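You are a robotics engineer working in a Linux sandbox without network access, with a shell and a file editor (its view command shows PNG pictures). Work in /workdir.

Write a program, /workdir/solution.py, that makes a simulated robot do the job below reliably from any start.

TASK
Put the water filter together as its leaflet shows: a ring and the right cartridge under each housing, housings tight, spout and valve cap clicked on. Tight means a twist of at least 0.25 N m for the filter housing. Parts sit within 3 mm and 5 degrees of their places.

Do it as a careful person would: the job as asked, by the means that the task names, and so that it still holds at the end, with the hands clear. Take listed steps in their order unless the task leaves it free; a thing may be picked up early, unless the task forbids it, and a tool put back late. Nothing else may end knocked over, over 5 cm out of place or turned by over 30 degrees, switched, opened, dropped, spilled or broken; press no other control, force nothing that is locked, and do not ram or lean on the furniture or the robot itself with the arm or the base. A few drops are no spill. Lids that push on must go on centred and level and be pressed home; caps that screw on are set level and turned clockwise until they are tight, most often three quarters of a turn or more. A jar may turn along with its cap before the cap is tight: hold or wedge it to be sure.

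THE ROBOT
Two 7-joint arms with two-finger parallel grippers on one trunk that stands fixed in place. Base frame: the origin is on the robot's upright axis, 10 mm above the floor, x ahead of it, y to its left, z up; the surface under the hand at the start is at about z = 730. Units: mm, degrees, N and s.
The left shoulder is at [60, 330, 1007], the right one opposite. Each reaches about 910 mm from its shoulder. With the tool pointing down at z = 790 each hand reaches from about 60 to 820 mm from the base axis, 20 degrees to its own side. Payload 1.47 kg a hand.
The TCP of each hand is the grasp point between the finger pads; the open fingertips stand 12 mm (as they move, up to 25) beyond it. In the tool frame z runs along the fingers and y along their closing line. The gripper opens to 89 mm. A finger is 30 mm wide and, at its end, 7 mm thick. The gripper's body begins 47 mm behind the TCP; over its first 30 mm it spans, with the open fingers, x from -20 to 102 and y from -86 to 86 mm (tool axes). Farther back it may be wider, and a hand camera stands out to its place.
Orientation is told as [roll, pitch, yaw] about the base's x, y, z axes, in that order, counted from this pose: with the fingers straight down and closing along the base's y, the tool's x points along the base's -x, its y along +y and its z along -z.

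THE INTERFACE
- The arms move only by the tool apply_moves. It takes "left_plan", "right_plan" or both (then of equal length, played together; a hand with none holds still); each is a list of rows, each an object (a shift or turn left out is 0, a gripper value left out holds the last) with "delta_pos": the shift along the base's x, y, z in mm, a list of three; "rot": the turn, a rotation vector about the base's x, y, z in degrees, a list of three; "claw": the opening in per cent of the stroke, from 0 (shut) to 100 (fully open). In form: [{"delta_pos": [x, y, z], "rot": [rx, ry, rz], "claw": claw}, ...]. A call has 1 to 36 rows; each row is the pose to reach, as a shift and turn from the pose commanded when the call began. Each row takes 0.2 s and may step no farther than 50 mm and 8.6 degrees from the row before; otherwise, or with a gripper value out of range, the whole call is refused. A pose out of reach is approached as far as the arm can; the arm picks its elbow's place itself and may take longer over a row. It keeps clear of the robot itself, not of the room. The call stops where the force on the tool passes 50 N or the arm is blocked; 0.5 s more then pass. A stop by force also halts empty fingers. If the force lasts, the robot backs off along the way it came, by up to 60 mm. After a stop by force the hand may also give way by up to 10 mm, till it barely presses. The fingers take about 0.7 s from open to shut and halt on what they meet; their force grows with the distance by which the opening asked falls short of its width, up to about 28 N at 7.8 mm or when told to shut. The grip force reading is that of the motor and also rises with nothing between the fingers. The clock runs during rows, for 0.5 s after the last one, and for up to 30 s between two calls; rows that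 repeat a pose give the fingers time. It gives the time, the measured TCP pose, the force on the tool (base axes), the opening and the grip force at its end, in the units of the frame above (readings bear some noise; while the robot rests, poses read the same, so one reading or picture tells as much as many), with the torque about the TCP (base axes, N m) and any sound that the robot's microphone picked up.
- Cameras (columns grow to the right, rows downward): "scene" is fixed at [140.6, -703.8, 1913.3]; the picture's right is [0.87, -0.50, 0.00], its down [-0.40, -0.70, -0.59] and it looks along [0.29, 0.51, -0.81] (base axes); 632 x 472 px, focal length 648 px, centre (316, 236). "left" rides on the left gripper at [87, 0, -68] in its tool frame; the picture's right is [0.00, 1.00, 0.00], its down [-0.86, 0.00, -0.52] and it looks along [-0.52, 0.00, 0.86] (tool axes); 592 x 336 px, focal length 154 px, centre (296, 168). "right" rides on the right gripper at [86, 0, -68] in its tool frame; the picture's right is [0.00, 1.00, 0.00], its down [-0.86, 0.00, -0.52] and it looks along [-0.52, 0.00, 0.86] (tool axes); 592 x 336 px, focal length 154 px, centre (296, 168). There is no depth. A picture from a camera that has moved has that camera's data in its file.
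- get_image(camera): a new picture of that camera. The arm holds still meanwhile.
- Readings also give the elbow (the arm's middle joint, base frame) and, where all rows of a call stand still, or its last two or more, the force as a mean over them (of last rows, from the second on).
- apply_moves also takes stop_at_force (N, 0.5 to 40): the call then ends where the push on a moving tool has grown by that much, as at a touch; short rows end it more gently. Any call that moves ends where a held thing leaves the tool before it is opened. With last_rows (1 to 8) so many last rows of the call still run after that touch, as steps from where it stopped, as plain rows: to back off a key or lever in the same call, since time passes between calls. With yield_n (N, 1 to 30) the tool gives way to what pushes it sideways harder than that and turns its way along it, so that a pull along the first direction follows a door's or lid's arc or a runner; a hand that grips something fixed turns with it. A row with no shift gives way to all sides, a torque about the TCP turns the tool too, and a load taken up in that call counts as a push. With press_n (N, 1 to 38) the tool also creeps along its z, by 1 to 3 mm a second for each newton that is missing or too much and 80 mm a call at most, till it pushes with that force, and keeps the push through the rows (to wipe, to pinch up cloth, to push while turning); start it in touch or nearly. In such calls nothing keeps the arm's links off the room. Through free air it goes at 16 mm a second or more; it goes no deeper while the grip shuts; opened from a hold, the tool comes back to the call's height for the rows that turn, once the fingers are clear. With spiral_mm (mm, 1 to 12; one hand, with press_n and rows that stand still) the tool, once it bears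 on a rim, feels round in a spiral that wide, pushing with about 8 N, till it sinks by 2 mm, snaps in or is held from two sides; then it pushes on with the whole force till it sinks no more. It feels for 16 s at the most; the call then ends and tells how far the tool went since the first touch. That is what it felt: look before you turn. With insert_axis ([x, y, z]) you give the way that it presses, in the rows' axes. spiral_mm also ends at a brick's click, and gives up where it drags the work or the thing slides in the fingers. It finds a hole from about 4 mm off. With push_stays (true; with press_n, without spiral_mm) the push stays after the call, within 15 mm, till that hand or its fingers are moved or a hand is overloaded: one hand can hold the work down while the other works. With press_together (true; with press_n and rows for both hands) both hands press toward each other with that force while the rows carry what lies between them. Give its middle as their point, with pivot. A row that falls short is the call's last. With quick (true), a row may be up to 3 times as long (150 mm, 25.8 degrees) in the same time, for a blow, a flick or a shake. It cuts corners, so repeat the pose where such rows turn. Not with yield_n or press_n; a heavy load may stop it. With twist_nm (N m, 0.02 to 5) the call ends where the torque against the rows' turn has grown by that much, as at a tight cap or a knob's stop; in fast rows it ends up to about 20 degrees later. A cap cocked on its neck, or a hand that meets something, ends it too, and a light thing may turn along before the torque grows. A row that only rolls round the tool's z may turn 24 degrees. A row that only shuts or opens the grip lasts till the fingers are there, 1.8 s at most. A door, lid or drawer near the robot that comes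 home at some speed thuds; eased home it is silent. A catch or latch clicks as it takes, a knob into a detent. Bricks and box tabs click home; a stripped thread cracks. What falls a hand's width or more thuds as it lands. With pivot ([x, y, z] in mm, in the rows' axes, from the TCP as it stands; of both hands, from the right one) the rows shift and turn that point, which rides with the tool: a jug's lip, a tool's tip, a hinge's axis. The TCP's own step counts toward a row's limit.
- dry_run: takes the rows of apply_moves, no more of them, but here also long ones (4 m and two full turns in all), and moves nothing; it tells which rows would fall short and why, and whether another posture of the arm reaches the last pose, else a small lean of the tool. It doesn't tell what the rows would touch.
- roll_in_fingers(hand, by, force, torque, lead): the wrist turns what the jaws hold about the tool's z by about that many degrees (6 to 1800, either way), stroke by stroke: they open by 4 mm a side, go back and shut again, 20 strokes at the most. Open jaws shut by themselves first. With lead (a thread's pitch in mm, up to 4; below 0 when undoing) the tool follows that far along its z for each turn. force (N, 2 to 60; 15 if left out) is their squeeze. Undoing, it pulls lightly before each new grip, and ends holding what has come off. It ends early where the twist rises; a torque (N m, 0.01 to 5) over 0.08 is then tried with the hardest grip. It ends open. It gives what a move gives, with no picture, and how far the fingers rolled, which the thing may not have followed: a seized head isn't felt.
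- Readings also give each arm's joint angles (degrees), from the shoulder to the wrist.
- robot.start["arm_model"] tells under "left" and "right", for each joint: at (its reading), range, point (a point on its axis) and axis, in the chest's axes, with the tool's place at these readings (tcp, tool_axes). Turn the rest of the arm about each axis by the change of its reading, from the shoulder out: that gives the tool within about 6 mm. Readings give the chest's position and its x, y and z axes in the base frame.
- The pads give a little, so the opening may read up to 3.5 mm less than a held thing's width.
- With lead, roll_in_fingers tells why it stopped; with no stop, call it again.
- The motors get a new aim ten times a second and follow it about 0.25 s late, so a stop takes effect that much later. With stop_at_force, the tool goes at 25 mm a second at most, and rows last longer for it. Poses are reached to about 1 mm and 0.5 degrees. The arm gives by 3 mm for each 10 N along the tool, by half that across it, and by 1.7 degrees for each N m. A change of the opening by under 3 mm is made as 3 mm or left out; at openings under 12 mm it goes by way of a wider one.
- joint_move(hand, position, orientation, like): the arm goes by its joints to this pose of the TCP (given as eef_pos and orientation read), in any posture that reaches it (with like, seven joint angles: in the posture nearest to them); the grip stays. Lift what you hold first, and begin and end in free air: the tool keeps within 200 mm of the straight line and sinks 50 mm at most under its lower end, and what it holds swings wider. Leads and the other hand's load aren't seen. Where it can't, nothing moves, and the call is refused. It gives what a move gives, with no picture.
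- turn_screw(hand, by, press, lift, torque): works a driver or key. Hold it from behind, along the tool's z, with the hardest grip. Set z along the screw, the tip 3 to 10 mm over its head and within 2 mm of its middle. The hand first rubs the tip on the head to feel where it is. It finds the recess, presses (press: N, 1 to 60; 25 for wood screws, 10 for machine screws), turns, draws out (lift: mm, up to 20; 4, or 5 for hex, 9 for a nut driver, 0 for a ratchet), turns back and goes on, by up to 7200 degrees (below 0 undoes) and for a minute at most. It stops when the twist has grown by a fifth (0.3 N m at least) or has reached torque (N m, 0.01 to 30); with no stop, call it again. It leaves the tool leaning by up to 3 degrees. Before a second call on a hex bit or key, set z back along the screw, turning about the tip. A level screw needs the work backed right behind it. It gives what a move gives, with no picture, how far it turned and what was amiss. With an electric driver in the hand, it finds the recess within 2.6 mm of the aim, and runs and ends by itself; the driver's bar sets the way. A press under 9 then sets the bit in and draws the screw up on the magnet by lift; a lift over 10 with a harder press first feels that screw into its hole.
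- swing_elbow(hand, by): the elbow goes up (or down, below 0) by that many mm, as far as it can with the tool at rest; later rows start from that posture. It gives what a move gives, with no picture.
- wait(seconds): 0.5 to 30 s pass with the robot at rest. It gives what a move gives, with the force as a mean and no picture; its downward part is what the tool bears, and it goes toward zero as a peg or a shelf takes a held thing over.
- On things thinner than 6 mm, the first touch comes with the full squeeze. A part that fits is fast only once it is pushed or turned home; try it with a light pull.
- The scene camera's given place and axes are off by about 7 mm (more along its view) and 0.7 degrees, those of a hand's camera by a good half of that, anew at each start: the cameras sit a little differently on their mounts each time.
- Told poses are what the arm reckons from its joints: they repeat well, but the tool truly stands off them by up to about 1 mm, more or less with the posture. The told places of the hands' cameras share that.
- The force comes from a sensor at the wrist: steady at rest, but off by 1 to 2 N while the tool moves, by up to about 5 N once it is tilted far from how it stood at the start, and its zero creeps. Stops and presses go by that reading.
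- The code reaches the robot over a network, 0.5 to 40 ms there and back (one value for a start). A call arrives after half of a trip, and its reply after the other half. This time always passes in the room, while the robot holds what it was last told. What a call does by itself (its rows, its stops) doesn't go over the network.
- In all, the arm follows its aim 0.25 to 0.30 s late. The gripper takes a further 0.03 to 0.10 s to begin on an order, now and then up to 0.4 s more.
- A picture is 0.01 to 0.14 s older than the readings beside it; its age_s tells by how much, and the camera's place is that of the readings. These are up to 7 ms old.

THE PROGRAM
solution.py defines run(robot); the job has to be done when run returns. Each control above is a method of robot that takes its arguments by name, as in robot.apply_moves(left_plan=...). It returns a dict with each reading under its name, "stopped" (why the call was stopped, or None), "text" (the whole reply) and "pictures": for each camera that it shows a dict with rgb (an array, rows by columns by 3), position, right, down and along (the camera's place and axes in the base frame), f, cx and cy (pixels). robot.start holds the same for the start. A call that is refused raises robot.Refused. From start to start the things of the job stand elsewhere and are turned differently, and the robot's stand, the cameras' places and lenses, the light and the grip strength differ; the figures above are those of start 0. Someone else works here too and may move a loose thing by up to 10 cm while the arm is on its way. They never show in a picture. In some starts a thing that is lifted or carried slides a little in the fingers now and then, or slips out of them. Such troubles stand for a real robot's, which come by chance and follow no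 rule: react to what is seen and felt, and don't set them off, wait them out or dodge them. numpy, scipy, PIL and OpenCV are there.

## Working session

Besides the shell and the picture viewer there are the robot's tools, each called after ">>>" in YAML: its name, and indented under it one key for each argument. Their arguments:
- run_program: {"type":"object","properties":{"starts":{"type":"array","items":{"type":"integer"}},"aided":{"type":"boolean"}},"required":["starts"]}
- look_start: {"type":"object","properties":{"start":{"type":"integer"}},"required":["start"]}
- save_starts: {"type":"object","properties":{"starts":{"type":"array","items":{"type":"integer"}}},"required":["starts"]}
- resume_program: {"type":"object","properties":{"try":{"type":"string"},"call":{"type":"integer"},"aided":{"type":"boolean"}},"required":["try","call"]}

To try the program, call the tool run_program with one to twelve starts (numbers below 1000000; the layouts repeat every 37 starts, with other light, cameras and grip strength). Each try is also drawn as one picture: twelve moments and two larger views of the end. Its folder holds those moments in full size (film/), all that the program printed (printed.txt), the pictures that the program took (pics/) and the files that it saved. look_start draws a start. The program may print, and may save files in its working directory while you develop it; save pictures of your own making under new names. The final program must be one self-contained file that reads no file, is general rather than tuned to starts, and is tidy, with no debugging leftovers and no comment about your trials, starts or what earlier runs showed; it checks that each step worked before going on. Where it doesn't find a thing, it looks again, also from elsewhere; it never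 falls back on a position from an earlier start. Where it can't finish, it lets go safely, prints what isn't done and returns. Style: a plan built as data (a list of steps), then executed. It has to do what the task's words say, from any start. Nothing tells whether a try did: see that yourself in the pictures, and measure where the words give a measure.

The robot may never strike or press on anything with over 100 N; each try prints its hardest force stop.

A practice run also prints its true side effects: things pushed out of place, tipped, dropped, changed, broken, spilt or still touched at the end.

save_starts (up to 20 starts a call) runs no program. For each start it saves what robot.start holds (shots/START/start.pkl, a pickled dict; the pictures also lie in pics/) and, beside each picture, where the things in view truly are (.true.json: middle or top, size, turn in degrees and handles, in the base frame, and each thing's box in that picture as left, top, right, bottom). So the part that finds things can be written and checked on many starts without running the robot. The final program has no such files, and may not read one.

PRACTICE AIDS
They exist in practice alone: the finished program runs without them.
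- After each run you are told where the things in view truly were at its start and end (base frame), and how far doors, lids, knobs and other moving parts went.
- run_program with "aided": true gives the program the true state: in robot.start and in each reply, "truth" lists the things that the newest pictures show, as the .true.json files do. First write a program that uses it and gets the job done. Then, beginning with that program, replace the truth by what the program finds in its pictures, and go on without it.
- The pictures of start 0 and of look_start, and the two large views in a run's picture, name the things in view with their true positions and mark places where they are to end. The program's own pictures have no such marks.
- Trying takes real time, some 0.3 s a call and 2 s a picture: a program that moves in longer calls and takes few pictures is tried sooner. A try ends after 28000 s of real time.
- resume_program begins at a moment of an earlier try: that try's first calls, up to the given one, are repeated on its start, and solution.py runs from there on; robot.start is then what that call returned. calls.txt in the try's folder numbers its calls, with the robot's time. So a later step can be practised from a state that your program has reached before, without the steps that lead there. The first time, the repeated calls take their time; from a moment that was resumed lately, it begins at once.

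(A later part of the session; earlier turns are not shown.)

>>> run_program:
  starts: [1,2,3,5,7,10]
  aided: true

```text
start 1: the program ran to its end; ended at 423 s after 223 calls; force stops 0; side effects: none; picture: runs/013_start1/film.png
truly, at the start (base frame, mm): filter base middle [564.0, 41.0, 777.0], turned -97.0 degrees; cotton cartridge middle [546.0, 292.0, 803.0], turned -86.0 degrees; carbon cartridge middle [636.0, 298.0, 803.0], turned -86.0 degrees; ceramic cartridge middle [361.0, 379.0, 795.0], turned 36.0 degrees; sealing ring middle [499.0, -234.0, 767.0], turned -100.0 degrees; sealing ring middle [588.0, -250.0, 767.0], turned -100.0 degrees; sealing ring middle [676.0, -266.0, 767.0], turned -100.0 degrees; filter housing middle [450.0, 370.0, 805.0], turned -86.0 degrees; filter housing middle [540.0, 376.0, 805.0], turned -86.0 degrees; filter housing middle [630.0, 383.0, 805.0], turned -86.0 degrees; swan-neck spout middle [625.0, -343.0, 835.0], turned 170.0 degrees; valve cap middle [494.0, -296.0, 767.0], turned 73.0 degrees; seal board middle [581.0, -290.0, 763.0], turned -100.0 degrees; cartridge board middle [543.0, 337.0, 753.0], turned -86.0 degrees
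truly, at the end (base frame, mm): filter base middle [565.0, 41.0, 777.0], turned -97.0 degrees; cotton cartridge middle [546.0, 292.0, 803.0], turned -86.0 degrees; carbon cartridge middle [636.0, 298.0, 803.0], turned -86.0 degrees; ceramic cartridge middle [361.0, 379.0, 795.0], turned 36.0 degrees; sealing ring middle [499.0, -234.0, 767.0], turned -100.0 degrees; sealing ring middle [588.0, -251.0, 767.0], turned -100.0 degrees; sealing ring middle [545.0, -172.0, 756.0], turned -112.0 degrees; filter housing middle [450.0, 370.0, 805.0], turned -86.0 degrees; filter housing middle [540.0, 376.0, 805.0], turned -86.0 degrees; filter housing middle [630.0, 383.0, 805.0], turned -86.0 degrees; swan-neck spout middle [575.0, -131.0, 859.0], turned -90.0 degrees; valve cap middle [523.0, -89.0, 794.0], turned 74.0 degrees; cartridge board middle [543.0, 337.0, 753.0], turned -86.0 degrees; seal board middle [580.0, -290.0, 763.0], turned -100.0 degrees
valve cap clicked on: dropped on purpose
spout clicked on: dropped on purpose

start 2: the program ran to its end; ended at 1987 s after 1051 calls; force stops 0; side effects: none; picture: runs/013_start2/film.png
truly, at the start (base frame, mm): filter base middle [546.0, -143.0, 773.0], turned 30.0 degrees; cotton cartridge middle [606.0, 115.0, 799.0], turned 102.0 degrees; carbon cartridge middle [685.0, 74.0, 799.0], turned 72.0 degrees; ceramic cartridge middle [415.0, 141.0, 791.0], turned 20.0 degrees; sealing ring middle [467.0, -432.0, 763.0], turned -95.0 degrees; sealing ring middle [556.0, -440.0, 763.0], turned -95.0 degrees; sealing ring middle [646.0, -448.0, 763.0], turned -95.0 degrees; filter housing middle [508.0, 189.0, 801.0], turned -95.0 degrees; filter housing middle [598.0, 181.0, 801.0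], turned -95.0 degrees; filter housing middle [688.0, 173.0, 801.0], turned -95.0 degrees; swan-neck spout middle [601.0, -529.0, 831.0], turned 175.0 degrees; valve cap middle [365.0, -491.0, 754.0], turned -129.0 degrees; seal board middle [553.0, -480.0, 759.0], turned -95.0 degrees
truly, at the end (base frame, mm): filter base middle [546.0, -143.0, 773.0], turned 30.0 degrees; cotton cartridge middle [606.0, 115.0, 799.0], turned 102.0 degrees; carbon cartridge middle [685.0, 74.0, 799.0], turned 72.0 degrees; ceramic cartridge middle [415.0, 141.0, 791.0], turned 20.0 degrees; sealing ring middle [467.0, -432.0, 763.0], turned -95.0 degrees; sealing ring middle [556.0, -440.0, 763.0], turned -95.0 degrees; sealing ring middle [646.0, -448.0, 763.0], turned -95.0 degrees; filter housing middle [508.0, 189.0, 801.0], turned -95.0 degrees; filter housing middle [598.0, 181.0, 801.0], turned -95.0 degrees; filter housing middle [688.0, 173.0, 801.0], turned -95.0 degrees; swan-neck spout middle [601.0, -529.0, 831.0], turned 175.0 degrees; valve cap middle [711.0, -85.0, 786.0], turned -147.0 degrees; seal board middle [553.0, -480.0, 759.0], turned -95.0 degrees; peg middle [728.0, 440.0, 786.0], turned -95.0 degrees
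valve cap clicked on: dropped on purpose
valve cap clicked on: the valve cap does not go onto its seat
valve cap clicked on: the valve cap does not go onto its seat
valve cap clicked on: the valve cap does not go onto its seat
valve cap clicked on: the valve cap does not go onto its seat
valve cap clicked on: the valve cap does not go onto its seat
valve cap clicked on: the valve cap does not go onto its seat
valve cap clicked on: the valve cap does not go onto its seat
valve cap clicked on: the valve cap does not go onto its seat
valve cap clicked on: the valve cap does not go onto its seat
valve cap clicked on: the valve cap does not go onto its seat
valve cap clicked on: the valve cap does not go onto its seat
valve cap clicked on: the valve cap does not go onto its seat
valve cap clicked on: the base is not where it was
not done: valve cap clicked on; spout clicked on

start 3: the program ran to its end; ended at 273 s after 118 calls; force stops 0; side effects: none; picture: runs/013_start3/film.png
truly, at the start (base frame, mm): filter base middle [509.0, -60.0, 761.0], turned -102.0 degrees; cotton cartridge middle [511.0, 186.0, 787.0], turned -95.0 degrees; carbon cartridge middle [578.0, 184.0, 787.0], turned 178.0 degrees; ceramic cartridge middle [451.0, 209.0, 787.0], turned -10.0 degrees; sealing ring middle [383.0, -320.0, 751.0], turned -97.0 degrees; sealing ring middle [472.0, -331.0, 751.0], turned -97.0 degrees; sealing ring middle [561.0, -343.0, 751.0], turned -97.0 degrees; filter housing middle [429.0, 278.0, 789.0], turned -95.0 degrees; filter housing middle [519.0, 270.0, 789.0], turned -95.0 degrees; filter housing middle [608.0, 262.0, 789.0], turned -95.0 degrees; swan-neck spout middle [514.0, -422.0, 818.0], turned 173.0 degrees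; valve cap middle [292.0, -451.0, 742.0], turned -109.0 degrees; cartridge board middle [515.0, 230.0, 737.0], turned -95.0 degrees; seal board middle [467.0, -371.0, 747.0], turned -97.0 degrees; filter leaflet middle [793.0, 4.0, 866.0], turned -96.0 degrees
truly, at the end (base frame, mm): filter base middle [509.0, -60.0, 761.0], turned -102.0 degrees; cotton cartridge middle [511.0, 186.0, 787.0], turned -95.0 degrees; carbon cartridge middle [578.0, 184.0, 787.0], turned 178.0 degrees; ceramic cartridge middle [451.0, 209.0, 787.0], turned -10.0 degrees; sealing ring middle [383.0, -320.0, 751.0], turned -97.0 degrees; sealing ring middle [472.0, -331.0, 751.0], turned -97.0 degrees; sealing ring middle [561.0, -343.0, 751.0], turned -97.0 degrees; filter housing middle [429.0, 278.0, 789.0], turned -95.0 degrees; filter housing middle [519.0, 270.0, 789.0], turned -95.0 degrees; filter housing middle [608.0, 262.0, 789.0], turned -95.0 degrees; swan-neck spout middle [514.0, -422.0, 818.0], turned 173.0 degrees; valve cap middle [381.0, -323.0, 757.0], turned -122.0 degrees; seal board middle [467.0, -371.0, 747.0], turned -97.0 degrees; peg middle [647.0, 530.0, 774.0], turned -95.0 degrees; cartridge board middle [515.0, 230.0, 737.0], turned -95.0 degrees; thumb nut middle [652.0, 475.0, 748.0], turned -95.0 degrees
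valve cap clicked on: dropped on purpose
valve cap clicked on: no valve cap can be taken
valve cap clicked on: no valve cap can be taken
valve cap clicked on: no valve cap can be taken
valve cap clicked on: no valve cap can be taken
valve cap clicked on: no valve cap can be taken
valve cap clicked on: no valve cap can be taken
valve cap clicked on: no valve cap can be taken
valve cap clicked on: no valve cap can be taken
valve cap clicked on: no valve cap can be taken
valve cap clicked on: no valve cap can be taken
valve cap clicked on: no valve cap can be taken
valve cap clicked on: no valve cap can be taken
valve cap clicked on: no valve cap can be taken
not done: valve cap clicked on; spout clicked on

start 5: the program ran to its end; ended at 486 s after 255 calls; force stops 0; side effects: none; picture: runs/013_start5/film.png
truly, at the start (base frame, mm): filter base middle [542.0, -66.0, 761.0], turned 51.0 degrees; cotton cartridge middle [553.0, 209.0, 787.0], turned -86.0 degrees; carbon cartridge middle [618.0, 209.0, 787.0], turned -1.0 degrees; ceramic cartridge middle [439.0, 199.0, 787.0], turned 92.0 degrees; sealing ring middle [498.0, -308.0, 751.0], turned -86.0 degrees; sealing ring middle [588.0, -302.0, 751.0], turned -86.0 degrees; sealing ring middle [678.0, -296.0, 751.0], turned -86.0 degrees; filter housing middle [457.0, 288.0, 789.0], turned -86.0 degrees; filter housing middle [547.0, 294.0, 789.0], turned -86.0 degrees; filter housing middle [637.0, 300.0, 789.0], turned -86.0 degrees; swan-neck spout middle [646.0, -383.0, 819.0], turned -176.0 degrees; valve cap middle [457.0, -396.0, 750.0], turned 138.0 degrees; cartridge board middle [550.0, 254.0, 737.0], turned -86.0 degrees; seal board middle [590.0, -342.0, 747.0],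 turned -86.0 degrees
truly, at the end (base frame, mm): filter base middle [542.0, -66.0, 761.0], turned 51.0 degrees; cotton cartridge middle [553.0, 209.0, 787.0], turned -86.0 degrees; carbon cartridge middle [618.0, 209.0, 787.0], turned -1.0 degrees; ceramic cartridge middle [439.0, 199.0, 787.0], turned 92.0 degrees; sealing ring middle [495.0, -307.0, 751.0], turned -87.0 degrees; sealing ring middle [585.0, -302.0, 751.0], turned -87.0 degrees; sealing ring middle [675.0, -296.0, 751.0], turned -87.0 degrees; filter housing middle [457.0, 288.0, 789.0], turned -86.0 degrees; filter housing middle [547.0, 294.0, 789.0], turned -86.0 degrees; filter housing middle [637.0, 300.0, 789.0], turned -86.0 degrees; swan-neck spout middle [630.0, 82.0, 843.0], turned 52.0 degrees; valve cap middle [647.0, 21.0, 778.0], turned -67.0 degrees; seal board middle [588.0, -342.0, 747.0], turned -87.0 degrees; peg middle [637.0, 568.0, 774.0], turned -86.0 degrees; cartridge board middle [550.0, 254.0, 737.0], turned -86.0 degrees; thumb nut middle [651.0, 514.0, 748.0], turned -86.0 degrees
valve cap clicked on: dropped on purpose
spout clicked on: dropped on purpose

start 7: the program ran to its end; ended at 1450 s after 749 calls; force stops 0; side effects: none; picture: runs/013_start7/film.png
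truly, at the start (base frame, mm): filter base middle [515.0, -155.0, 770.0], turned -35.0 degrees; cotton cartridge middle [575.0, 145.0, 796.0], turned 7.0 degrees; carbon cartridge middle [682.0, 130.0, 796.0], turned -94.0 degrees; ceramic cartridge middle [409.0, 168.0, 788.0], turned 118.0 degrees; sealing ring middle [467.0, -405.0, 760.0], turned -96.0 degrees; sealing ring middle [556.0, -415.0, 760.0], turned -96.0 degrees; sealing ring middle [646.0, -424.0, 760.0], turned -96.0 degrees; filter housing middle [507.0, 226.0, 798.0], turned -94.0 degrees; filter housing middle [597.0, 221.0, 798.0], turned -94.0 degrees; filter housing middle [687.0, 215.0, 798.0], turned -94.0 degrees; swan-neck spout middle [600.0, -505.0, 827.0], turned 174.0 degrees; valve cap middle [431.0, -492.0, 759.0], turned 66.0 degrees; cartridge board middle [595.0, 181.0, 746.0], turned -94.0 degrees; seal board middle [552.0, -454.0, 756.0], turned -96.0 degrees
truly, at the end (base frame, mm): filter base middle [515.0, -155.0, 770.0], turned -35.0 degrees; cotton cartridge middle [575.0, 145.0, 796.0], turned 7.0 degrees; carbon cartridge middle [682.0, 130.0, 796.0], turned -94.0 degrees; ceramic cartridge middle [409.0, 168.0, 788.0], turned 118.0 degrees; sealing ring middle [467.0, -405.0, 760.0], turned -96.0 degrees; sealing ring middle [556.0, -415.0, 760.0], turned -96.0 degrees; sealing ring middle [646.0, -424.0, 760.0], turned -96.0 degrees; filter housing middle [507.0, 226.0, 798.0], turned -94.0 degrees; filter housing middle [597.0, 221.0, 798.0], turned -94.0 degrees; filter housing middle [687.0, 215.0, 798.0], turned -94.0 degrees; swan-neck spout middle [600.0, -505.0, 827.0], turned 174.0 degrees; valve cap middle [585.0, -263.0, 783.0], turned 77.0 degrees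; seal board middle [552.0, -454.0, 756.0], turned -96.0 degrees; peg middle [700.0, 476.0, 783.0], turned -93.0 degrees; thumb nut middle [707.0, 421.0, 757.0], turned -93.0 degrees; cartridge board middle [595.0, 181.0, 746.0], turned -94.0 degrees
valve cap clicked on: dropped on purpose
valve cap clicked on: the valve cap does not go onto its seat
valve cap clicked on: the valve cap does not go onto its seat
valve cap clicked on: the valve cap does not go onto its seat
valve cap clicked on: the valve cap does not go onto its seat
valve cap clicked on: the valve cap does not go onto its seat
valve cap clicked on: the valve cap does not go onto its seat
valve cap clicked on: the valve cap does not go onto its seat
valve cap clicked on: the valve cap does not go onto its seat
valve cap clicked on: the base is not where it was
valve cap clicked on: the base is not where it was
valve cap clicked on: the base is not where it was
valve cap clicked on: the base is not where it was
valve cap clicked on: the base is not where it was
not done: valve cap clicked on; spout clicked on

start 10: the program ran to its end; ended at 1761 s after 935 calls; force stops 0; side effects: none; picture: runs/013_start10/film.png
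truly, at the start (base frame, mm): filter base middle [623.0, -137.0, 760.0], turned 60.0 degrees; cotton cartridge middle [653.0, 122.0, 786.0], turned -66.0 degrees; carbon cartridge middle [746.0, 106.0, 786.0], turned -116.0 degrees; ceramic cartridge middle [573.0, 112.0, 786.0], turned -33.0 degrees; sealing ring middle [601.0, -441.0, 750.0], turned -82.0 degrees; sealing ring middle [691.0, -429.0, 750.0], turned -82.0 degrees; sealing ring middle [780.0, -417.0, 750.0], turned -82.0 degrees; filter housing middle [545.0, 200.0, 788.0], turned -88.0 degrees; filter housing middle [635.0, 204.0, 788.0], turned -88.0 degrees; filter housing middle [725.0, 208.0, 788.0], turned -88.0 degrees; swan-neck spout middle [754.0, -506.0, 818.0], turned -172.0 degrees; valve cap middle [501.0, -449.0, 742.0], turned 58.0 degrees; cartridge board middle [637.0, 164.0, 736.0], turned -88.0 degrees
truly, at the end (base frame, mm): filter base middle [623.0, -137.0, 760.0], turned 60.0 degrees; cotton cartridge middle [653.0, 122.0, 786.0], turned -66.0 degrees; carbon cartridge middle [746.0, 106.0, 786.0], turned -116.0 degrees; ceramic cartridge middle [573.0, 112.0, 786.0], turned -33.0 degrees; sealing ring middle [601.0, -441.0, 750.0], turned -82.0 degrees; sealing ring middle [691.0, -429.0, 750.0], turned -82.0 degrees; sealing ring middle [780.0, -417.0, 750.0], turned -82.0 degrees; filter housing middle [545.0, 200.0, 788.0], turned -88.0 degrees; filter housing middle [635.0, 204.0, 788.0], turned -88.0 degrees; filter housing middle [725.0, 208.0, 788.0], turned -88.0 degrees; swan-neck spout middle [754.0, -506.0, 818.0], turned -172.0 degrees; valve cap middle [760.0, -130.0, 742.0], turned 132.0 degrees; seal board middle [696.0, -468.0, 746.0], turned -82.0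 degrees
valve cap clicked on: dropped on purpose
valve cap clicked on: the valve cap does not go onto its seat
valve cap clicked on: the valve cap does not go onto its seat
valve cap clicked on: the valve cap does not go onto its seat
valve cap clicked on: the valve cap does not go onto its seat
valve cap clicked on: the valve cap does not go onto its seat
valve cap clicked on: the valve cap does not go onto its seat
valve cap clicked on: the valve cap does not go onto its seat
valve cap clicked on: the valve cap does not go onto its seat
valve cap clicked on: the valve cap does not go onto its seat
valve cap clicked on: the base is not where it was
valve cap clicked on: the base is not where it was
valve cap clicked on: the base is not where it was
valve cap clicked on: the base is not where it was
not done: valve cap clicked on; spout clicked on
```

```bash
cd /workdir && ls && wc -l src/*.py && ls runs | tail -20 && cat build.sh && cat dev/d1.py
```

```text
build.sh
cal9.pkl
data.py
dev
draw.py
e1.py
e2.py
ed.py
geo1.py
lg.sh
lib.py
mont.py
pics
runs
shots
solution.py
src
src_v1
start0
t_cal.py
t_close.py
t_col.py
t_dims.py
t_hand.py
t_moves.py
t_parts.py
t_plan.py
t_post.py
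t_rail.py
t_show.py
t_sp.py
t_sp2.py
t_stock.py
t_syn.py
t_x.py
tr.py
v
  121 src/10_head.py
  212 src/20_arm.py
  310 src/30_view.py
  168 src/40_parts.py
  193 src/50_bench.py
  216 src/60_plan.py
  493 src/70_job.py
 1713 total
011_start0
011_start10
011_start17
011_start27
011_start29
011_start32
011_start35
011_start8
012_start10
012_start17
012_start18
012_start21
012_start26
012_start36
013_start1
013_start10
013_start2
013_start3
013_start5
013_start7
#!/bin/bash
cd /workdir
if [ "$1" = final ]; then cat src/*.py > solution.py; else (cat src/*.py dev/log.py; echo "ONLY=${1:-None}"; cat dev/wrap.py; [ -n "$2" ] && cat dev/$2.py) > solution.py; fi
python -c "exec(open('solution.py').read())" && wc -l solution.py

# experiment: let go of parts on the way, once for each kind in DROP
DROP=[CAP,SPOUT]
_tv=Job.travel; RND=[None]
def tv(s,goal,gap=None):
    if RND[0] is None: RND[0]=np.random.default_rng(int(abs(s.link.robot.start['pictures']['left']['rgb'].sum())))
    if s.part and s.part.kind in DROP:
        DROP.remove(s.part.kind); a=s.arm
        path=path_to(s.bench,a,goal,a.gap,s.part,(s.part.kind,s.held)); rows=a.rows_to(path+[goal],42,7.5)[:36]
        n=max(2,int(len(rows)*RND[0].uniform(0.05,1))); rows=rows[:n+1]; rows[n-1]['claw']=min(100,(a.gap+5)/.888)
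        L('DROP',s.part.kind.name,n); a.play(rows); a.set_gap(0); raise Trouble('dropped on purpose')
    return _tv(s,goal,gap)
Job.travel=tv
```

```bash
cd /workdir && cat src/10_head.py src/20_arm.py src/30_view.py
```

```text
"""Assemble the three-stage water filter as its leaflet shows.

The hand cameras are calibrated on the outlines of the filter base and the two boards, and every
part is located by fitting its outline.  PLAN lists the leaflet's steps.  Each step is a loop of
look, carry, fasten and check, so a part that lies down, is out of one hand's reach, has been
moved or has slipped is simply taken up again from where it is seen.

Units: mm, degrees, N and N m, in the robot's base frame unless a name says otherwise.
"""
from collections import namedtuple
from functools import cached_property
from itertools import product

import cv2
import numpy as np
from scipy import ndimage
from scipy.optimize import least_squares
from scipy.spatial.transform import Rotation


class Trouble(Exception):
    """An action did not work out."""


class Lost(Trouble):
    """The bench is no longer as it was last seen."""


# ---------------------------------------------------------------- geometry

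UP = np.array([0.0, 0.0, 1.0])


def unit(v):
    return v / np.maximum(np.linalg.norm(v, axis=-1, keepdims=True), 1e-9)


def wrap(angle):
    return (angle + 180.0) % 360.0 - 180.0


def bearing(v):
    return np.degrees(np.arctan2(v[..., 1], v[..., 0]))


def toward(angle):
    """The level unit vector(s) with that bearing."""
    a = np.radians(angle)
    return np.stack([np.cos(a), np.sin(a), np.zeros_like(a)], axis=-1)


def rotation(vector):
    return Rotation.from_rotvec(np.asarray(vector, float), degrees=True).as_matrix()


def flat_distance(a, b):
    return np.linalg.norm((a - b)[..., :2], axis=-1)


def ramp(x, zero, one):
    return np.clip((x - zero) / (one - zero), 0.0, 1.0)


class Frame(namedtuple("Frame", "at axes")):
    """A rigid pose: its origin, and its axes as columns."""

    @staticmethod
    def upright(at, yaw=0.0):
        return Frame(np.asarray(at, float), rotation(UP * yaw))

    def out(self, points):
        return np.asarray(points, float) @ self.axes.T + self.at

    def into(self, points):
        return (points - self.at) @ self.axes

    def carrying(self, local):
        return Frame(self.out(local.at), self.axes @ local.axes)

    def seen_from(self, other):
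        return Frame(other.into(self.at), other.axes.T @ self.axes)

    def nudged(self, change):
        """Shifted by change[:3] and turned about its origin by change[3:]."""
        return Frame(self.at + change[:3], rotation(change[3:]) @ self.axes)

    def shifted(self, shift):
        return Frame(self.at + shift, self.axes)

    @property
    def axis(self):
        return self.axes[:, 2]

    @property
    def yaw(self):
        return float(bearing(self.axes[:, 0]))

    @property
    def tilt(self):
        return float(np.degrees(np.arccos(np.clip(self.axes[2, 2], -1, 1))))


class Pose(namedtuple("Pose", "at turn lean")):
    """A tool pose whose closing line is level.

    turn is the bearing of the camera's side; a positive lean points the fingers to that side.
    """

    @property
    def frame(self):
        side, a = toward(self.turn), np.radians(self.lean)
        x, z = side * np.cos(a) + UP * np.sin(a), side * np.sin(a) - UP * np.cos(a)
        return Frame(self.at, np.column_stack([x, toward(self.turn - 90.0), z]))

    def shifted(self, shift):
        return Pose(self.at + shift, self.turn, self.lean)

    def at_height(self, z):
        return self.shifted(UP * (z - self.at[2]))


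# ---------------------------------------------------------------- the arms

FULL_GAP = 88.8
LOOK_DOWN = 31.0            # the lean at which a hand's camera looks straight down
CAMERA = np.array([86.5, 0.0, -68.0])
UPPER_ARM, FOREARM, WRIST_OFFSET, TOOL_LENGTH = 297.6, 351.1, 76.0, 247.0
MAX_ROWS = 36

# The arm's bearing, the wrist's room outward and inward, and the wrist's two angles.
Posture = namedtuple("Posture", "heading far near bend roll")


def tip_length(gap):
    """How far the fingertips stand beyond the TCP: they swing on 55 mm links."""
    return np.sqrt(55.0 ** 2 - (gap / 2 - 8.9) ** 2) - 30.0


def hand_boxes(gap):
    """The hand as boxes (x, y and z ranges) in the tool frame; the fingers come first."""
    half, tip = gap / 2, tip_length(gap)
    finger = [((-15, 15), (half, half + 8), (tip - 18, tip)),
              ((-15, 15), (half, half + 14), (tip - 38, tip - 18)),
              ((-15, 15), (half + 2, half + 24), (tip - 52, tip - 38)),
              ((-15, 15), (half / 2 + 8, half + 38), (-85, tip - 52))]
    boxes = [(x, sorted(side * np.array(y)), z) for x, y, z in finger for side in (1, -1)]
    knuckles = 68 + 0.4 * half
    return np.array(boxes + [((-22, 22), (-50, 50), (-75, -46)),
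                             ((-15, 15), (half / 2 + 20, knuckles), (-85, -40)),
                             ((-15, 15), (-knuckles, -half / 2 - 20), (-85, -40)),
                             ((-60, 38), (-25, 25), (-125, -73)),
                             ((-38, 38), (-52, 52), (-150, -75)),
                             ((-42, 42), (-60, 60), (-180, -150)),
                             ((-50, 50), (-55, 55), (-290, -180)),
                             ((68, 103), (-14, 14), (-90, -48))], float)


class Arm:
    """One arm with its gripper and camera."""

    def __init__(self, link, name):
        self.link, self.name = link, name
        self.side = 1.0 if name == "left" else -1.0
        start = link.robot.start
        chest = Frame(np.array(start["chest position"]), np.array(start["chest axes"]).T)
        self.shoulder = chest.out(start["arm_model"][name]["point"][0])
        self.mount = np.zeros(6)    # the camera's error of place and turn, in its own axes
        self.idle = np.zeros(3)     # the force that was last read in free air
        self.parked = True

    def read(self, what):
        return np.array(self.link.last[f"{self.name}_{what}"], float)

    @property
    def gap(self):
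        return float(self.read("finger_gap"))

    @property
    def push(self):
        return self.read("force") - self.idle

    @property
    def frame(self):
        turned = Rotation.from_euler("xyz", self.read("orientation"), degrees=True).as_matrix()
        return Frame(self.read("eef_pos"), turned @ np.diag([-1.0, 1.0, -1.0]))

    @property
    def pose(self):
        at, axes = self.frame
        return Pose(at, float(bearing(axes[:, 1])) + 90.0,
                    float(np.degrees(np.arctan2(axes[2, 0], -axes[2, 2]))))

    def posture(self, pose):
        """How the arm stands at a pose when its elbow is up."""
        x, y, along = pose.frame.axes.T
        hub = pose.at - TOOL_LENGTH * along - self.shoulder
        forearm = toward(bearing(hub))
        for _ in range(3):
            offset = unit(forearm - along * (forearm @ along))
            wrist = hub - WRIST_OFFSET * offset
            span, outward = np.linalg.norm(wrist), toward(bearing(wrist))
            cosine = (FOREARM ** 2 + span ** 2 - UPPER_ARM ** 2) / (2 * FOREARM * span)
            rise = np.arcsin(wrist[2] / span) - np.arccos(np.clip(cosine, -1, 1)) - np.radians(12.75)
            bend = 90 + np.degrees(rise - np.arctan2(along @ outward, -along[2]))
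            if bend > 5:
                forearm = outward * np.cos(rise) + UP * np.sin(rise)
        return Posture(bearing(wrist), UPPER_ARM + FOREARM - span, wrist @ outward - 140, bend,
                       np.degrees(np.arctan2(offset @ y, offset @ x)))

    def slack(self, pose):
        """How far a pose lies inside the arm's reach and the wrist's range; below 0, outside."""
        _, far, near, bend, roll = self.posture(pose)
        return min(far - 6, near, 2 * (bend - 18), 155 - bend, 0.7 * (155 - abs(roll)))

    def eased(self, pose):
        """A pose close by that neither stretches the arm out nor straightens the wrist."""
        for _ in range(40):
            heading, far, near, bend, _ = self.posture(pose)
            if (bend < 15 or near < -20) and abs(pose.lean) > 2:
                pose = pose._replace(lean=pose.lean - 2 * np.sign(pose.lean))
            elif far < 4:
                pose = pose.shifted(-4 * toward(heading))
            else:
                break
        return pose

    def park_pose(self):
        at = self.shoulder + [310.0, 110.0 * self.side, 30.0]
        return Pose(at, 0.0, LOOK_DOWN - 6)

    def untangle(self):
        """Go to the parking place, with the elbow up and the wrist in the middle of its range."""
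        pose = self.park_pose()
        angles = Rotation.from_matrix(pose.frame.axes @ np.diag([-1.0, 1.0, -1.0]))
        swing = -self.side * float(self.posture(pose).heading)
        self.link.call("joint_move", hand=self.name, position=pose.at.tolist(),
                       orientation=angles.as_euler("xyz", degrees=True).tolist(),
                       like=[swing, -35, 0, 125, 0, 60, swing])

    def turn_between(self, first, second):
        """The turn from one pose to another that does not cross the end of the wrist's range."""
        swing, *_, roll = np.subtract(self.posture(second), self.posture(first))
        return swing + roll + wrap(second.turn - first.turn - swing - roll)

    def rows_to(self, poses, step, turn_step):
        origin, last, rows = self.frame, self.pose, []
        for pose in poses:
            shift, turn, lean = pose.at - last.at, self.turn_between(last, pose), pose.lean - last.lean
            size = max(np.linalg.norm(shift) / step, np.hypot(turn, lean) / turn_step)
            shares = list(np.arange(1, np.ceil(size) + 1) / max(np.ceil(size), 1)) or [1.0]
            if size > 1:
                shares.insert(-1, 1 - 0.25 / len(shares))
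            for s in shares:
                at, axes = Pose(last.at + s * shift, last.turn + s * turn, last.lean + s * lean).frame
                spin = Rotation.from_matrix(axes @ origin.axes.T).as_rotvec(degrees=True)
                rows.append({"delta_pos": (at - origin.at).tolist(), "rot": spin.tolist()})
            last = pose
        return rows

    def play(self, rows, **options):
        """Run rows of any number; tells whether something stopped them."""
        shift, turn = np.zeros(3), Rotation.identity()
        for first in range(0, len(rows), MAX_ROWS):
            plan = []
            for row in rows[first:first + MAX_ROWS]:
                at = np.array(row.get("delta_pos", np.zeros(3)))
                spin = Rotation.from_rotvec(row.get("rot", np.zeros(3)), degrees=True)
                plan.append({**row, "delta_pos": (at - shift).tolist(),
                             "rot": (spin * turn.inv()).as_rotvec(degrees=True).tolist()})
            if self.link.call("apply_moves", **{f"{self.name}_plan": plan}, **options)["stopped"]:
                return True
            shift, turn = at, spin
        return False

    def move(self, *poses, gap=None, step=42.0):
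        """Move through free air."""
        for way in (poses, poses[-1:]):
            rows = self.rows_to(way, step, 7.5)
            rows.append(dict(rows[-1]))
            if gap is not None:
                rows[0]["claw"] = min(100.0, 100.0 * gap / FULL_GAP)
            if self.play(rows) or np.linalg.norm(self.push) > 7.5:
                raise Trouble(f"the {self.name} arm was stopped on its way")
            miss = np.linalg.norm(self.frame.at - poses[-1].at)
            if miss < 3:
                break
        if miss > 8:
            raise Trouble(f"the {self.name} arm fell short")
        self.idle = self.read("force")

    def jog(self, shift):
        """A short, straight move that may begin or end in touch."""
        count = int(np.linalg.norm(shift) // 10) + 1
        return self.play([{"delta_pos": (shift * min(i / count, 1)).tolist()} for i in range(1, count + 2)])

    def bear_down(self, force, give=1.0):
        """Take one step toward pushing down with that force, giving way to the side; tells whether it is reached."""
        excess = (self.push - force * UP) * [give, give, 1]
        return np.linalg.norm(excess) < 2.5 or self.jog(np.clip(excess * [0.2, 0.2, 0.45], -2.5, 8))

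    def relax(self):
        for _ in range(10):
            if self.bear_down(0):
                return

    def feel_to(self, pose, force, step=5.0):
        """Move slowly; tells whether the hand met that force on the way."""
        return self.play(self.rows_to([pose], step, 4.0), stop_at_force=force)

    def picture(self):
        return View(self, self.link.call("get_image", camera=self.name)["pictures"][self.name])

    def set_gap(self, gap):
        claw = float(np.clip(100.0 * gap / FULL_GAP, 0, 100))
        self.link.call("apply_moves", **{f"{self.name}_plan": [{"claw": claw}]})


class Link:
    """The way to the robot; it keeps the last readings and what has been heard."""

    def __init__(self, robot):
        self.robot, self.last, self.heard = robot, robot.start, ""

    def call(self, control, **arguments):
        try:
            reply = getattr(self.robot, control)(**arguments)
        except self.robot.Refused as refusal:
            raise Trouble(f"{control} was refused: {refusal}") from refusal
        self.last = {**self.last, **reply}
        self.heard += " ".join(line for line in reply["text"].splitlines() if line.startswith("heard"))
        return reply


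# ---------------------------------------------------------------- pictures

WOOD = np.array([136.0, 100.0, 67.0], np.float32)   # pictures are balanced to give the bench this colour

# Membership (0 to 1) of each colour, from u = log(R/G), v = log(B/G) and the level against the bench.
COLOURS = {
    "wood": lambda u, v, level: ramp(abs(u - 0.31), 0.17, 0.11) * ramp(abs(v + 0.40), 0.21, 0.14)
    * ramp(level, 1.7, 1.5),
    "teal": lambda u, v, level: ramp(u, -0.05, -0.25) * ramp(abs(v - 0.02), 0.22, 0.12),
    "white": lambda u, v, level: ramp(np.hypot(u - 0.05, v + 0.06), 0.27, 0.17) * ramp(level, 0.5, 0.8),
    "black": lambda u, v, level: ramp(np.hypot(u, v), 0.36, 0.24) * ramp(level, 0.85, 0.6),
    "orange": lambda u, v, level: ramp(u, 0.40, 0.50) * ramp(v + 0.25 * u, 0.0, -0.12),
    "red": lambda u, v, level: ramp(u + 2 * np.minimum(v, 0), 0.02, 0.25),
    "blue": lambda u, v, level: ramp(v + 0.2 * u, 0.12, 0.28) * ramp(v - u, 0.1, 0.25) * ramp(level, 0.08, 0.16),
    "tint": lambda u, v, level: ramp(v + 0.45 * u, -0.15, -0.06) * ramp(level, 0.25, 0.45)
    * ramp(v - u + 0.25 * ramp(level, 1.6, 1.3), -0.12, 0.03),
    "shade": lambda u, v, level: ramp(level * np.exp(v), 0.0, 2.0),
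    "chrome": lambda u, v, level: ramp(np.hypot(u - 0.08, v + 0.08), 0.32, 0.2),
    "hollow": lambda u, v, level: ramp(cv2.morphologyEx(np.log(level) + v, cv2.MORPH_BLACKHAT, np.ones((27, 27))),
                                       0.1, 0.5),
}


class View:
    """A hand camera's picture, with the state of the hand when it was taken."""

    def __init__(self, arm, picture):
        self.arm, self.tool, self.gap = arm, arm.frame, arm.gap
        self.told = Frame(np.array(picture["position"], float),
                          np.array([picture["right"], picture["down"], picture["along"]], float).T)
        self.focal, self.centre = picture["f"], np.array([picture["cx"], picture["cy"]]) - 0.5
        self.rgb = picture["rgb"].astype(np.float32) + 4
        red, green, blue = cv2.split(cv2.blur(self.rgb, (5, 5)))
        bench = (abs(np.log(red / green) - 0.31) < 0.14) & (abs(np.log(blue / green) + 0.41) < 0.14)
        self.rgb *= WOOD / np.median(self.rgb[bench], axis=0) if bench.sum() > 1500 else 1
        self.layers = {"rgb": self.rgb, "open": self.unhidden()}

    def camera(self, mount=None):
        mount = self.arm.mount if mount is None else mount
        return self.told.carrying(Frame(mount[:3], rotation(mount[3:])))

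    def project(self, points, mount=None):
        local = self.camera(mount).into(points)
        return local[..., :2] / np.maximum(local[..., 2:], 1.0) * self.focal + self.centre

    def unhidden(self):
        """1 where the hand itself is not in the picture."""
        mask = np.ones(self.rgb.shape[:2], np.uint8)
        for box in hand_boxes(self.gap)[:9]:
            corners = self.project(self.tool.out(list(product(*box))))
            cv2.fillConvexPoly(mask, cv2.convexHull(np.round(corners).astype(np.int32)), 0)
        margin = 3 if self.arm.mount.any() else 21
        return cv2.erode(mask, np.ones((margin, margin), np.uint8)).astype(np.float32)

    def cover(self, parts):
        """Make the layer "bare": 1 where neither the hand nor any of these parts is in the picture."""
        mask = np.ones(self.rgb.shape[:2], np.uint8)
        for part in parts:
            points = part.frame.out(part.kind.surface)
            depth = self.camera().into(points)[:, 2].min()
            pixels = np.round(self.project(points)).astype(np.int32)
            if depth > 25 and part.kind.thin:
                cv2.polylines(mask, [pixels], part.kind is RING, 0, int(13 * self.focal / depth) + 1)
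            elif depth > 25:
                cv2.fillConvexPoly(mask, cv2.convexHull(pixels), 0)
        self.layers["bare"] = self.layers["open"] * cv2.erode(mask, np.ones((3, 3), np.uint8))

    def layer(self, name):
        if name not in self.layers:
            red, green, blue = cv2.split(cv2.GaussianBlur(self.rgb, (0, 0), 0.7))
            self.layers[name] = COLOURS[name](np.log(red / green), np.log(blue / green), green / WOOD[1])
        return self.layers[name]

    def sample(self, name, pixels):
        """A layer's values at pixels of any array shape; 0 outside the picture."""
        image, flat = self.layer(name), pixels.reshape(-1, 2)
        grid = np.resize(np.clip(flat, -9, 9999), (len(flat) // 512 + 1, 512, 2)).astype(np.float32)
        values = cv2.remap(image, grid, None, cv2.INTER_LINEAR).reshape(-1, *image.shape[2:])
        return values[:len(flat)].reshape(pixels.shape[:-1] + image.shape[2:])

    def stands_out(self, colour, inner, outer):
        """How far inner pixels have a colour that outer ones lack; chrome, a mirror, shows mostly by contrast."""
        by_colour = self.sample(colour, inner) - 0.7 * self.sample(colour, outer)
        if colour != "chrome":
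            return by_colour
        inside, beside, beyond = (np.log(self.sample("rgb", p) + 12) for p in (inner, outer, 2 * outer - inner))
        opposite = np.roll(beside, beside.shape[1] // 2, axis=1)
        at_edge, *round_it = ramp(np.linalg.norm([inside, beyond, opposite] - beside, axis=-1), 0.06, 0.4)
        return np.maximum(at_edge - 0.9 * np.maximum(*round_it), -0.05) * (0.7 + 0.5 * by_colour) + 0.25 * by_colour


def evidence(views, colour, points):
    """The mean membership of points in a colour, over the views that show them."""
    total = seen = 0.0
    for view in views:
        pixels = view.project(points)
        weight = view.sample("open", pixels)
        total, seen = total + weight * view.sample(colour, pixels), seen + weight
    return total / np.maximum(seen, 1.0)


def grid(xs, ys, z):
    return np.stack(np.broadcast_arrays(xs[:, None], ys[None, :], z), axis=-1).astype(float)


# ---------------------------------------------------------------- shapes
# outline(eyes) takes camera places (n, 3) in the shape's own frame.  It gives points on the
# silhouette (n, k, 3), their outward normals square to the line of sight, and which of them count.

def sight_normals(points, tangents, outward, eyes):
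    normals = unit(np.cross(tangents, points - eyes[:, None]))
    return normals * np.sign((normals * outward).sum(-1, keepdims=True))


class Slab:
    """A flat block with rounded edges that stands on z = 0."""

    def __init__(self, colour, back, front, width, height, fillet):
        self.colour, self.height, self.fillet = colour, height, fillet
        self.middle, self.size = np.array([(back + front) / 2, 0, 0]), np.array([front - back, width])
        xs, ys = np.arange(back + 14, front - 13, 8.0), np.arange(12 - width / 2, width / 2 - 11, 4.0)
        self.rim = np.array([(x, s * width / 2, 0) for s in (1, -1) for x in xs]
                            + [(x, y, 0) for x in (front, back) for y in ys])
        self.outward = np.repeat(toward(np.array([90.0, -90, 0, 180])), [len(xs)] * 2 + [len(ys)] * 2, 0)

    def outline(self, eyes):
        side_shows = ((eyes[:, None] - self.rim) * self.outward).sum(-1) > 0
        z = np.where(side_shows, self.fillet, self.height - self.fillet)
        core = self.rim - self.fillet * self.outward + z[..., None] * UP
        normals = sight_normals(core, np.cross(UP, self.outward), self.outward, eyes)
        return core + self.fillet * normals, normals, np.ones(z.shape, bool)

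    def outside(self, points):
        """The level distance of points from the footprint; below 0 within it."""
        beyond = abs(points - self.middle)[..., :2] - self.size / 2
        return np.linalg.norm(np.maximum(beyond, 0), axis=-1) + np.minimum(beyond.max(-1), 0)


class Drum:
    """A cylinder about the z axis, whose upper edge may be rounded off by a bevel."""

    def __init__(self, colour, radius, low, high, ends=(-1, 1), bevel=0.0, weight=1.0):
        self.colour, self.radius, self.low, self.high = colour, radius, low, high
        self.ends, self.bevel, self.weight = ends, bevel, weight

    def outline(self, eyes):
        radial, pieces = toward(np.arange(0, 360, 10.0)), []
        wall_shows = eyes @ radial.T > self.radius
        for end in self.ends:
            z, bevel = (self.high, self.bevel) if end > 0 else (self.low, 0.0)
            core = (self.radius - bevel) * radial + (z - bevel) * UP
            normals = sight_normals(core, np.cross(UP, radial), radial + end * UP, eyes)
            pieces.append((core + bevel * normals, normals, wall_shows != (end * (eyes[:, 2:] - z) > 0)))
        away = np.linalg.norm(eyes[:, :2], axis=1)
        spread = np.degrees(np.arccos(self.radius / np.maximum(away, self.radius)))
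        heights = np.arange(self.low + 2, self.high - self.bevel - 1, 4.0)[:, None] * UP
        for side in (1, -1):
            normals = toward(bearing(eyes) + side * spread)[:, None] + 0 * heights
            counts = np.broadcast_to(away[:, None] > 1.5 * self.radius, normals.shape[:2])
            pieces.append((self.radius * normals + heights, normals, counts))
        return [np.concatenate(piece, axis=1) for piece in zip(*pieces)]

    def distance(self, points):
        beyond = np.stack([np.linalg.norm(points[..., :2], axis=-1) - self.radius,
                           np.maximum(self.low - points[..., 2], points[..., 2] - self.high)], axis=-1)
        return np.linalg.norm(np.maximum(beyond, 0), axis=-1) + np.minimum(beyond.max(-1), 0)

    @cached_property
    def surface(self):
        heights = np.linspace(self.low, self.high, 2 + int(self.high - self.low) // 16)
        return np.concatenate([self.radius * toward(np.arange(0, 360, 30.0)) + z * UP for z in heights])


class Tube:
    """A round section along a curve."""

    weight = 1.0

    def __init__(self, colour, radius, curve):
        self.colour, self.radius, self.surface = colour, radius, curve
        self.tangents = unit(np.gradient(curve, axis=0))

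    def outline(self, eyes):
        normals = unit(np.cross(self.tangents, self.surface - eyes[:, None]))
        normals = np.concatenate([normals, -normals], axis=1)
        points = np.tile(self.surface, (2, 1)) + self.radius * normals
        return points, normals, np.ones(normals.shape[:2], bool)

    def distance(self, points):
        return np.linalg.norm(points[..., None, :] - self.surface, axis=-1).min(-1) - self.radius


class Bore:
    """The dark mouth of a hole on the z axis, which faces up (1) or down (-1)."""

    colour, weight = "hollow", 1.0

    def __init__(self, radius, z, facing):
        self.radius, self.facing, self.radial = radius, facing, toward(np.arange(0, 360, 15.0))
        self.rim = radius * self.radial + z * UP

    def outline(self, eyes):
        normals = sight_normals(self.rim, np.cross(UP, self.radial), self.radial, eyes)
        shows = self.facing * unit(eyes[:, None] - self.rim)[..., 2] > 0.35
        return np.broadcast_to(self.rim, normals.shape), normals, shows


BASE = Slab("white", -130.0, 210.0, 100.0, 32.0, 4.0)    # its origin is under the middle spigot
BOARD = Slab("teal", -140.0, 140.0, 175.0, 8.0, 0.5)


# ---------------------------------------------------------------- fitting outlines to pictures

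class Edges:
    """The edges that a view shows near a shape's expected outline."""

    def __init__(self, view, shape, frame, reach):
        points, normals, counts = (a[0] for a in shape.outline(frame.into(view.camera().at)[None]))
        points, normals = points[counts], normals[counts]
        pixels = view.project(frame.out(points))
        across = view.project(frame.out(points + normals)) - pixels
        scale, across = np.linalg.norm(across, axis=1), unit(across)

        def along(name, offsets):
            return view.sample(name, pixels[:, None] + offsets[..., None] * across[:, None])

        offsets = np.arange(-reach, reach + 0.1, 0.5)[None]
        inner = (along(shape.colour, offsets - 1) + along(shape.colour, offsets - 2)) / 2
        if isinstance(shape, Slab):
            step = inner + (along("wood", offsets + 1.5) + along("wood", offsets + 3)) / 2 - 1
        else:
            step = inner - (along(shape.colour, offsets + 1) + along(shape.colour, offsets + 2)) / 2
        free = "bare" if isinstance(shape, Slab) and "bare" in view.layers else "open"
        step *= along(free, offsets - 2) * along(free, offsets + 2)
        best = np.argmax(step - 0.2 * abs(offsets) / reach, axis=1)
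        found = offsets[0, best]
        for _ in range(2):  # place the edge finely by unmixing the colours on its two sides
            rgb = along("rgb", found[:, None] + np.linspace(-2, 2, 9))
            contrast = rgb[:, :1] - rgb[:, -1:]
            share = ((rgb - rgb[:, -1:]) * contrast).sum(-1) / ((contrast ** 2).sum(-1) + 1e-3)
            found = found + np.clip(0.5 * (np.clip(share, 0, 1).sum(1) - 0.5) - 2, -1, 1)
        good = (step[np.arange(len(best)), best] > 0.45) & (scale > 0.3)
        self.view, self.points, self.across = view, points[good], across[good]
        self.target = (pixels * across).sum(1)[good] + found[good]
        self.expected = int(((view.sample(free, pixels) > 0.9) & (scale > 0.3)).sum())

    def errors(self, frame, mount=None):
        return (self.view.project(frame.out(self.points), mount) * self.across).sum(1) - self.target


def solve(errors, start, spread):
    """Robust least squares on pixel errors, with each unknown expected within its spread of 0."""
    def residuals(x):
        e = errors(x)
        return np.concatenate([np.sign(e) * np.sqrt(np.log1p((e / 0.6) ** 2)) * 0.6, x / spread])
    return least_squares(residuals, start, x_scale=np.minimum(spread, 1.0), max_nfev=12).x


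def find_slab(views, slab, table, xs, ys, yaws, avoid=(), within=np.inf):
    """The frame at which a slab's colour, with bare bench round it, fits the views best.

    It is not on a slab to avoid, and its middle is within that distance of the middle of the grid.
    """
    cell, cells = xs[1] - xs[0], grid(xs, ys, table + slab.height)
    inside, around = (evidence(views, c, cells).astype(np.float32) for c in (slab.colour, "wood"))
    for other in avoid:
        inside[slab.outside(other.into(cells)) < 20] = 0
    span = np.arange(-200, 201, cell)
    best = (-1.0, None)
    for yaw in yaws:
        beyond = slab.outside(grid(span, span, 0.0) @ rotation(UP * yaw) + slab.middle)
        masks = (beyond < 0, (beyond > 0) & (beyond < 22))
        score = sum(cv2.filter2D(image, -1, (mask / mask.sum()).astype(np.float32), borderType=cv2.BORDER_CONSTANT)
                    for image, mask in zip((inside, around), masks))
        score *= flat_distance(cells, cells.mean((0, 1))) < within
        i, j = np.unravel_index(score.argmax(), score.shape)
        if score[i, j] > best[0]:
            best = (score[i, j], Frame.upright([xs[i], ys[j], table] - rotation(UP * yaw) @ slab.middle, yaw))
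    return best[1] if best[0] > 0.85 else None


def reverse(slab, frame):
    return frame.carrying(Frame.upright(2 * slab.middle, 180.0))


def calibrate(arms, views, slabs):
    """Fit the cameras' mounts, the bench's height and the (slab, frame) pairs to all views at once."""
    def frames(x):
        return [frame.nudged([x[1 + 3 * i], x[2 + 3 * i], x[0], 0, 0, x[3 + 3 * i]])
                for i, (_, frame) in enumerate(slabs)]

    def mounts(x):
        return dict(zip(arms, x[1 + 3 * len(slabs):].reshape(-1, 6)))

    def errors(x):
        placed, mounted = frames(x), mounts(x)
        return np.concatenate([e.errors(placed[i], mounted[e.view.arm]) for i, e in edges])

    spread = np.array([30.0] + [30, 30, 10] * len(slabs) + [4, 4, 8, 0.6, 0.6, 0.6] * len(arms))
    x = np.zeros(len(spread))
    for reach in (14, 10, 6, 3, 2):
        edges = [(i, Edges(view, slabs[i][0], frame, reach)) for i, frame in enumerate(frames(x)) for view in views]
        x = solve(errors, x, spread)
        for arm, mount in mounts(x).items():
            arm.mount = mount
    for view in views:
        view.layers["open"] = view.unhidden()
    return frames(x), float(np.median(abs(errors(x))))
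```

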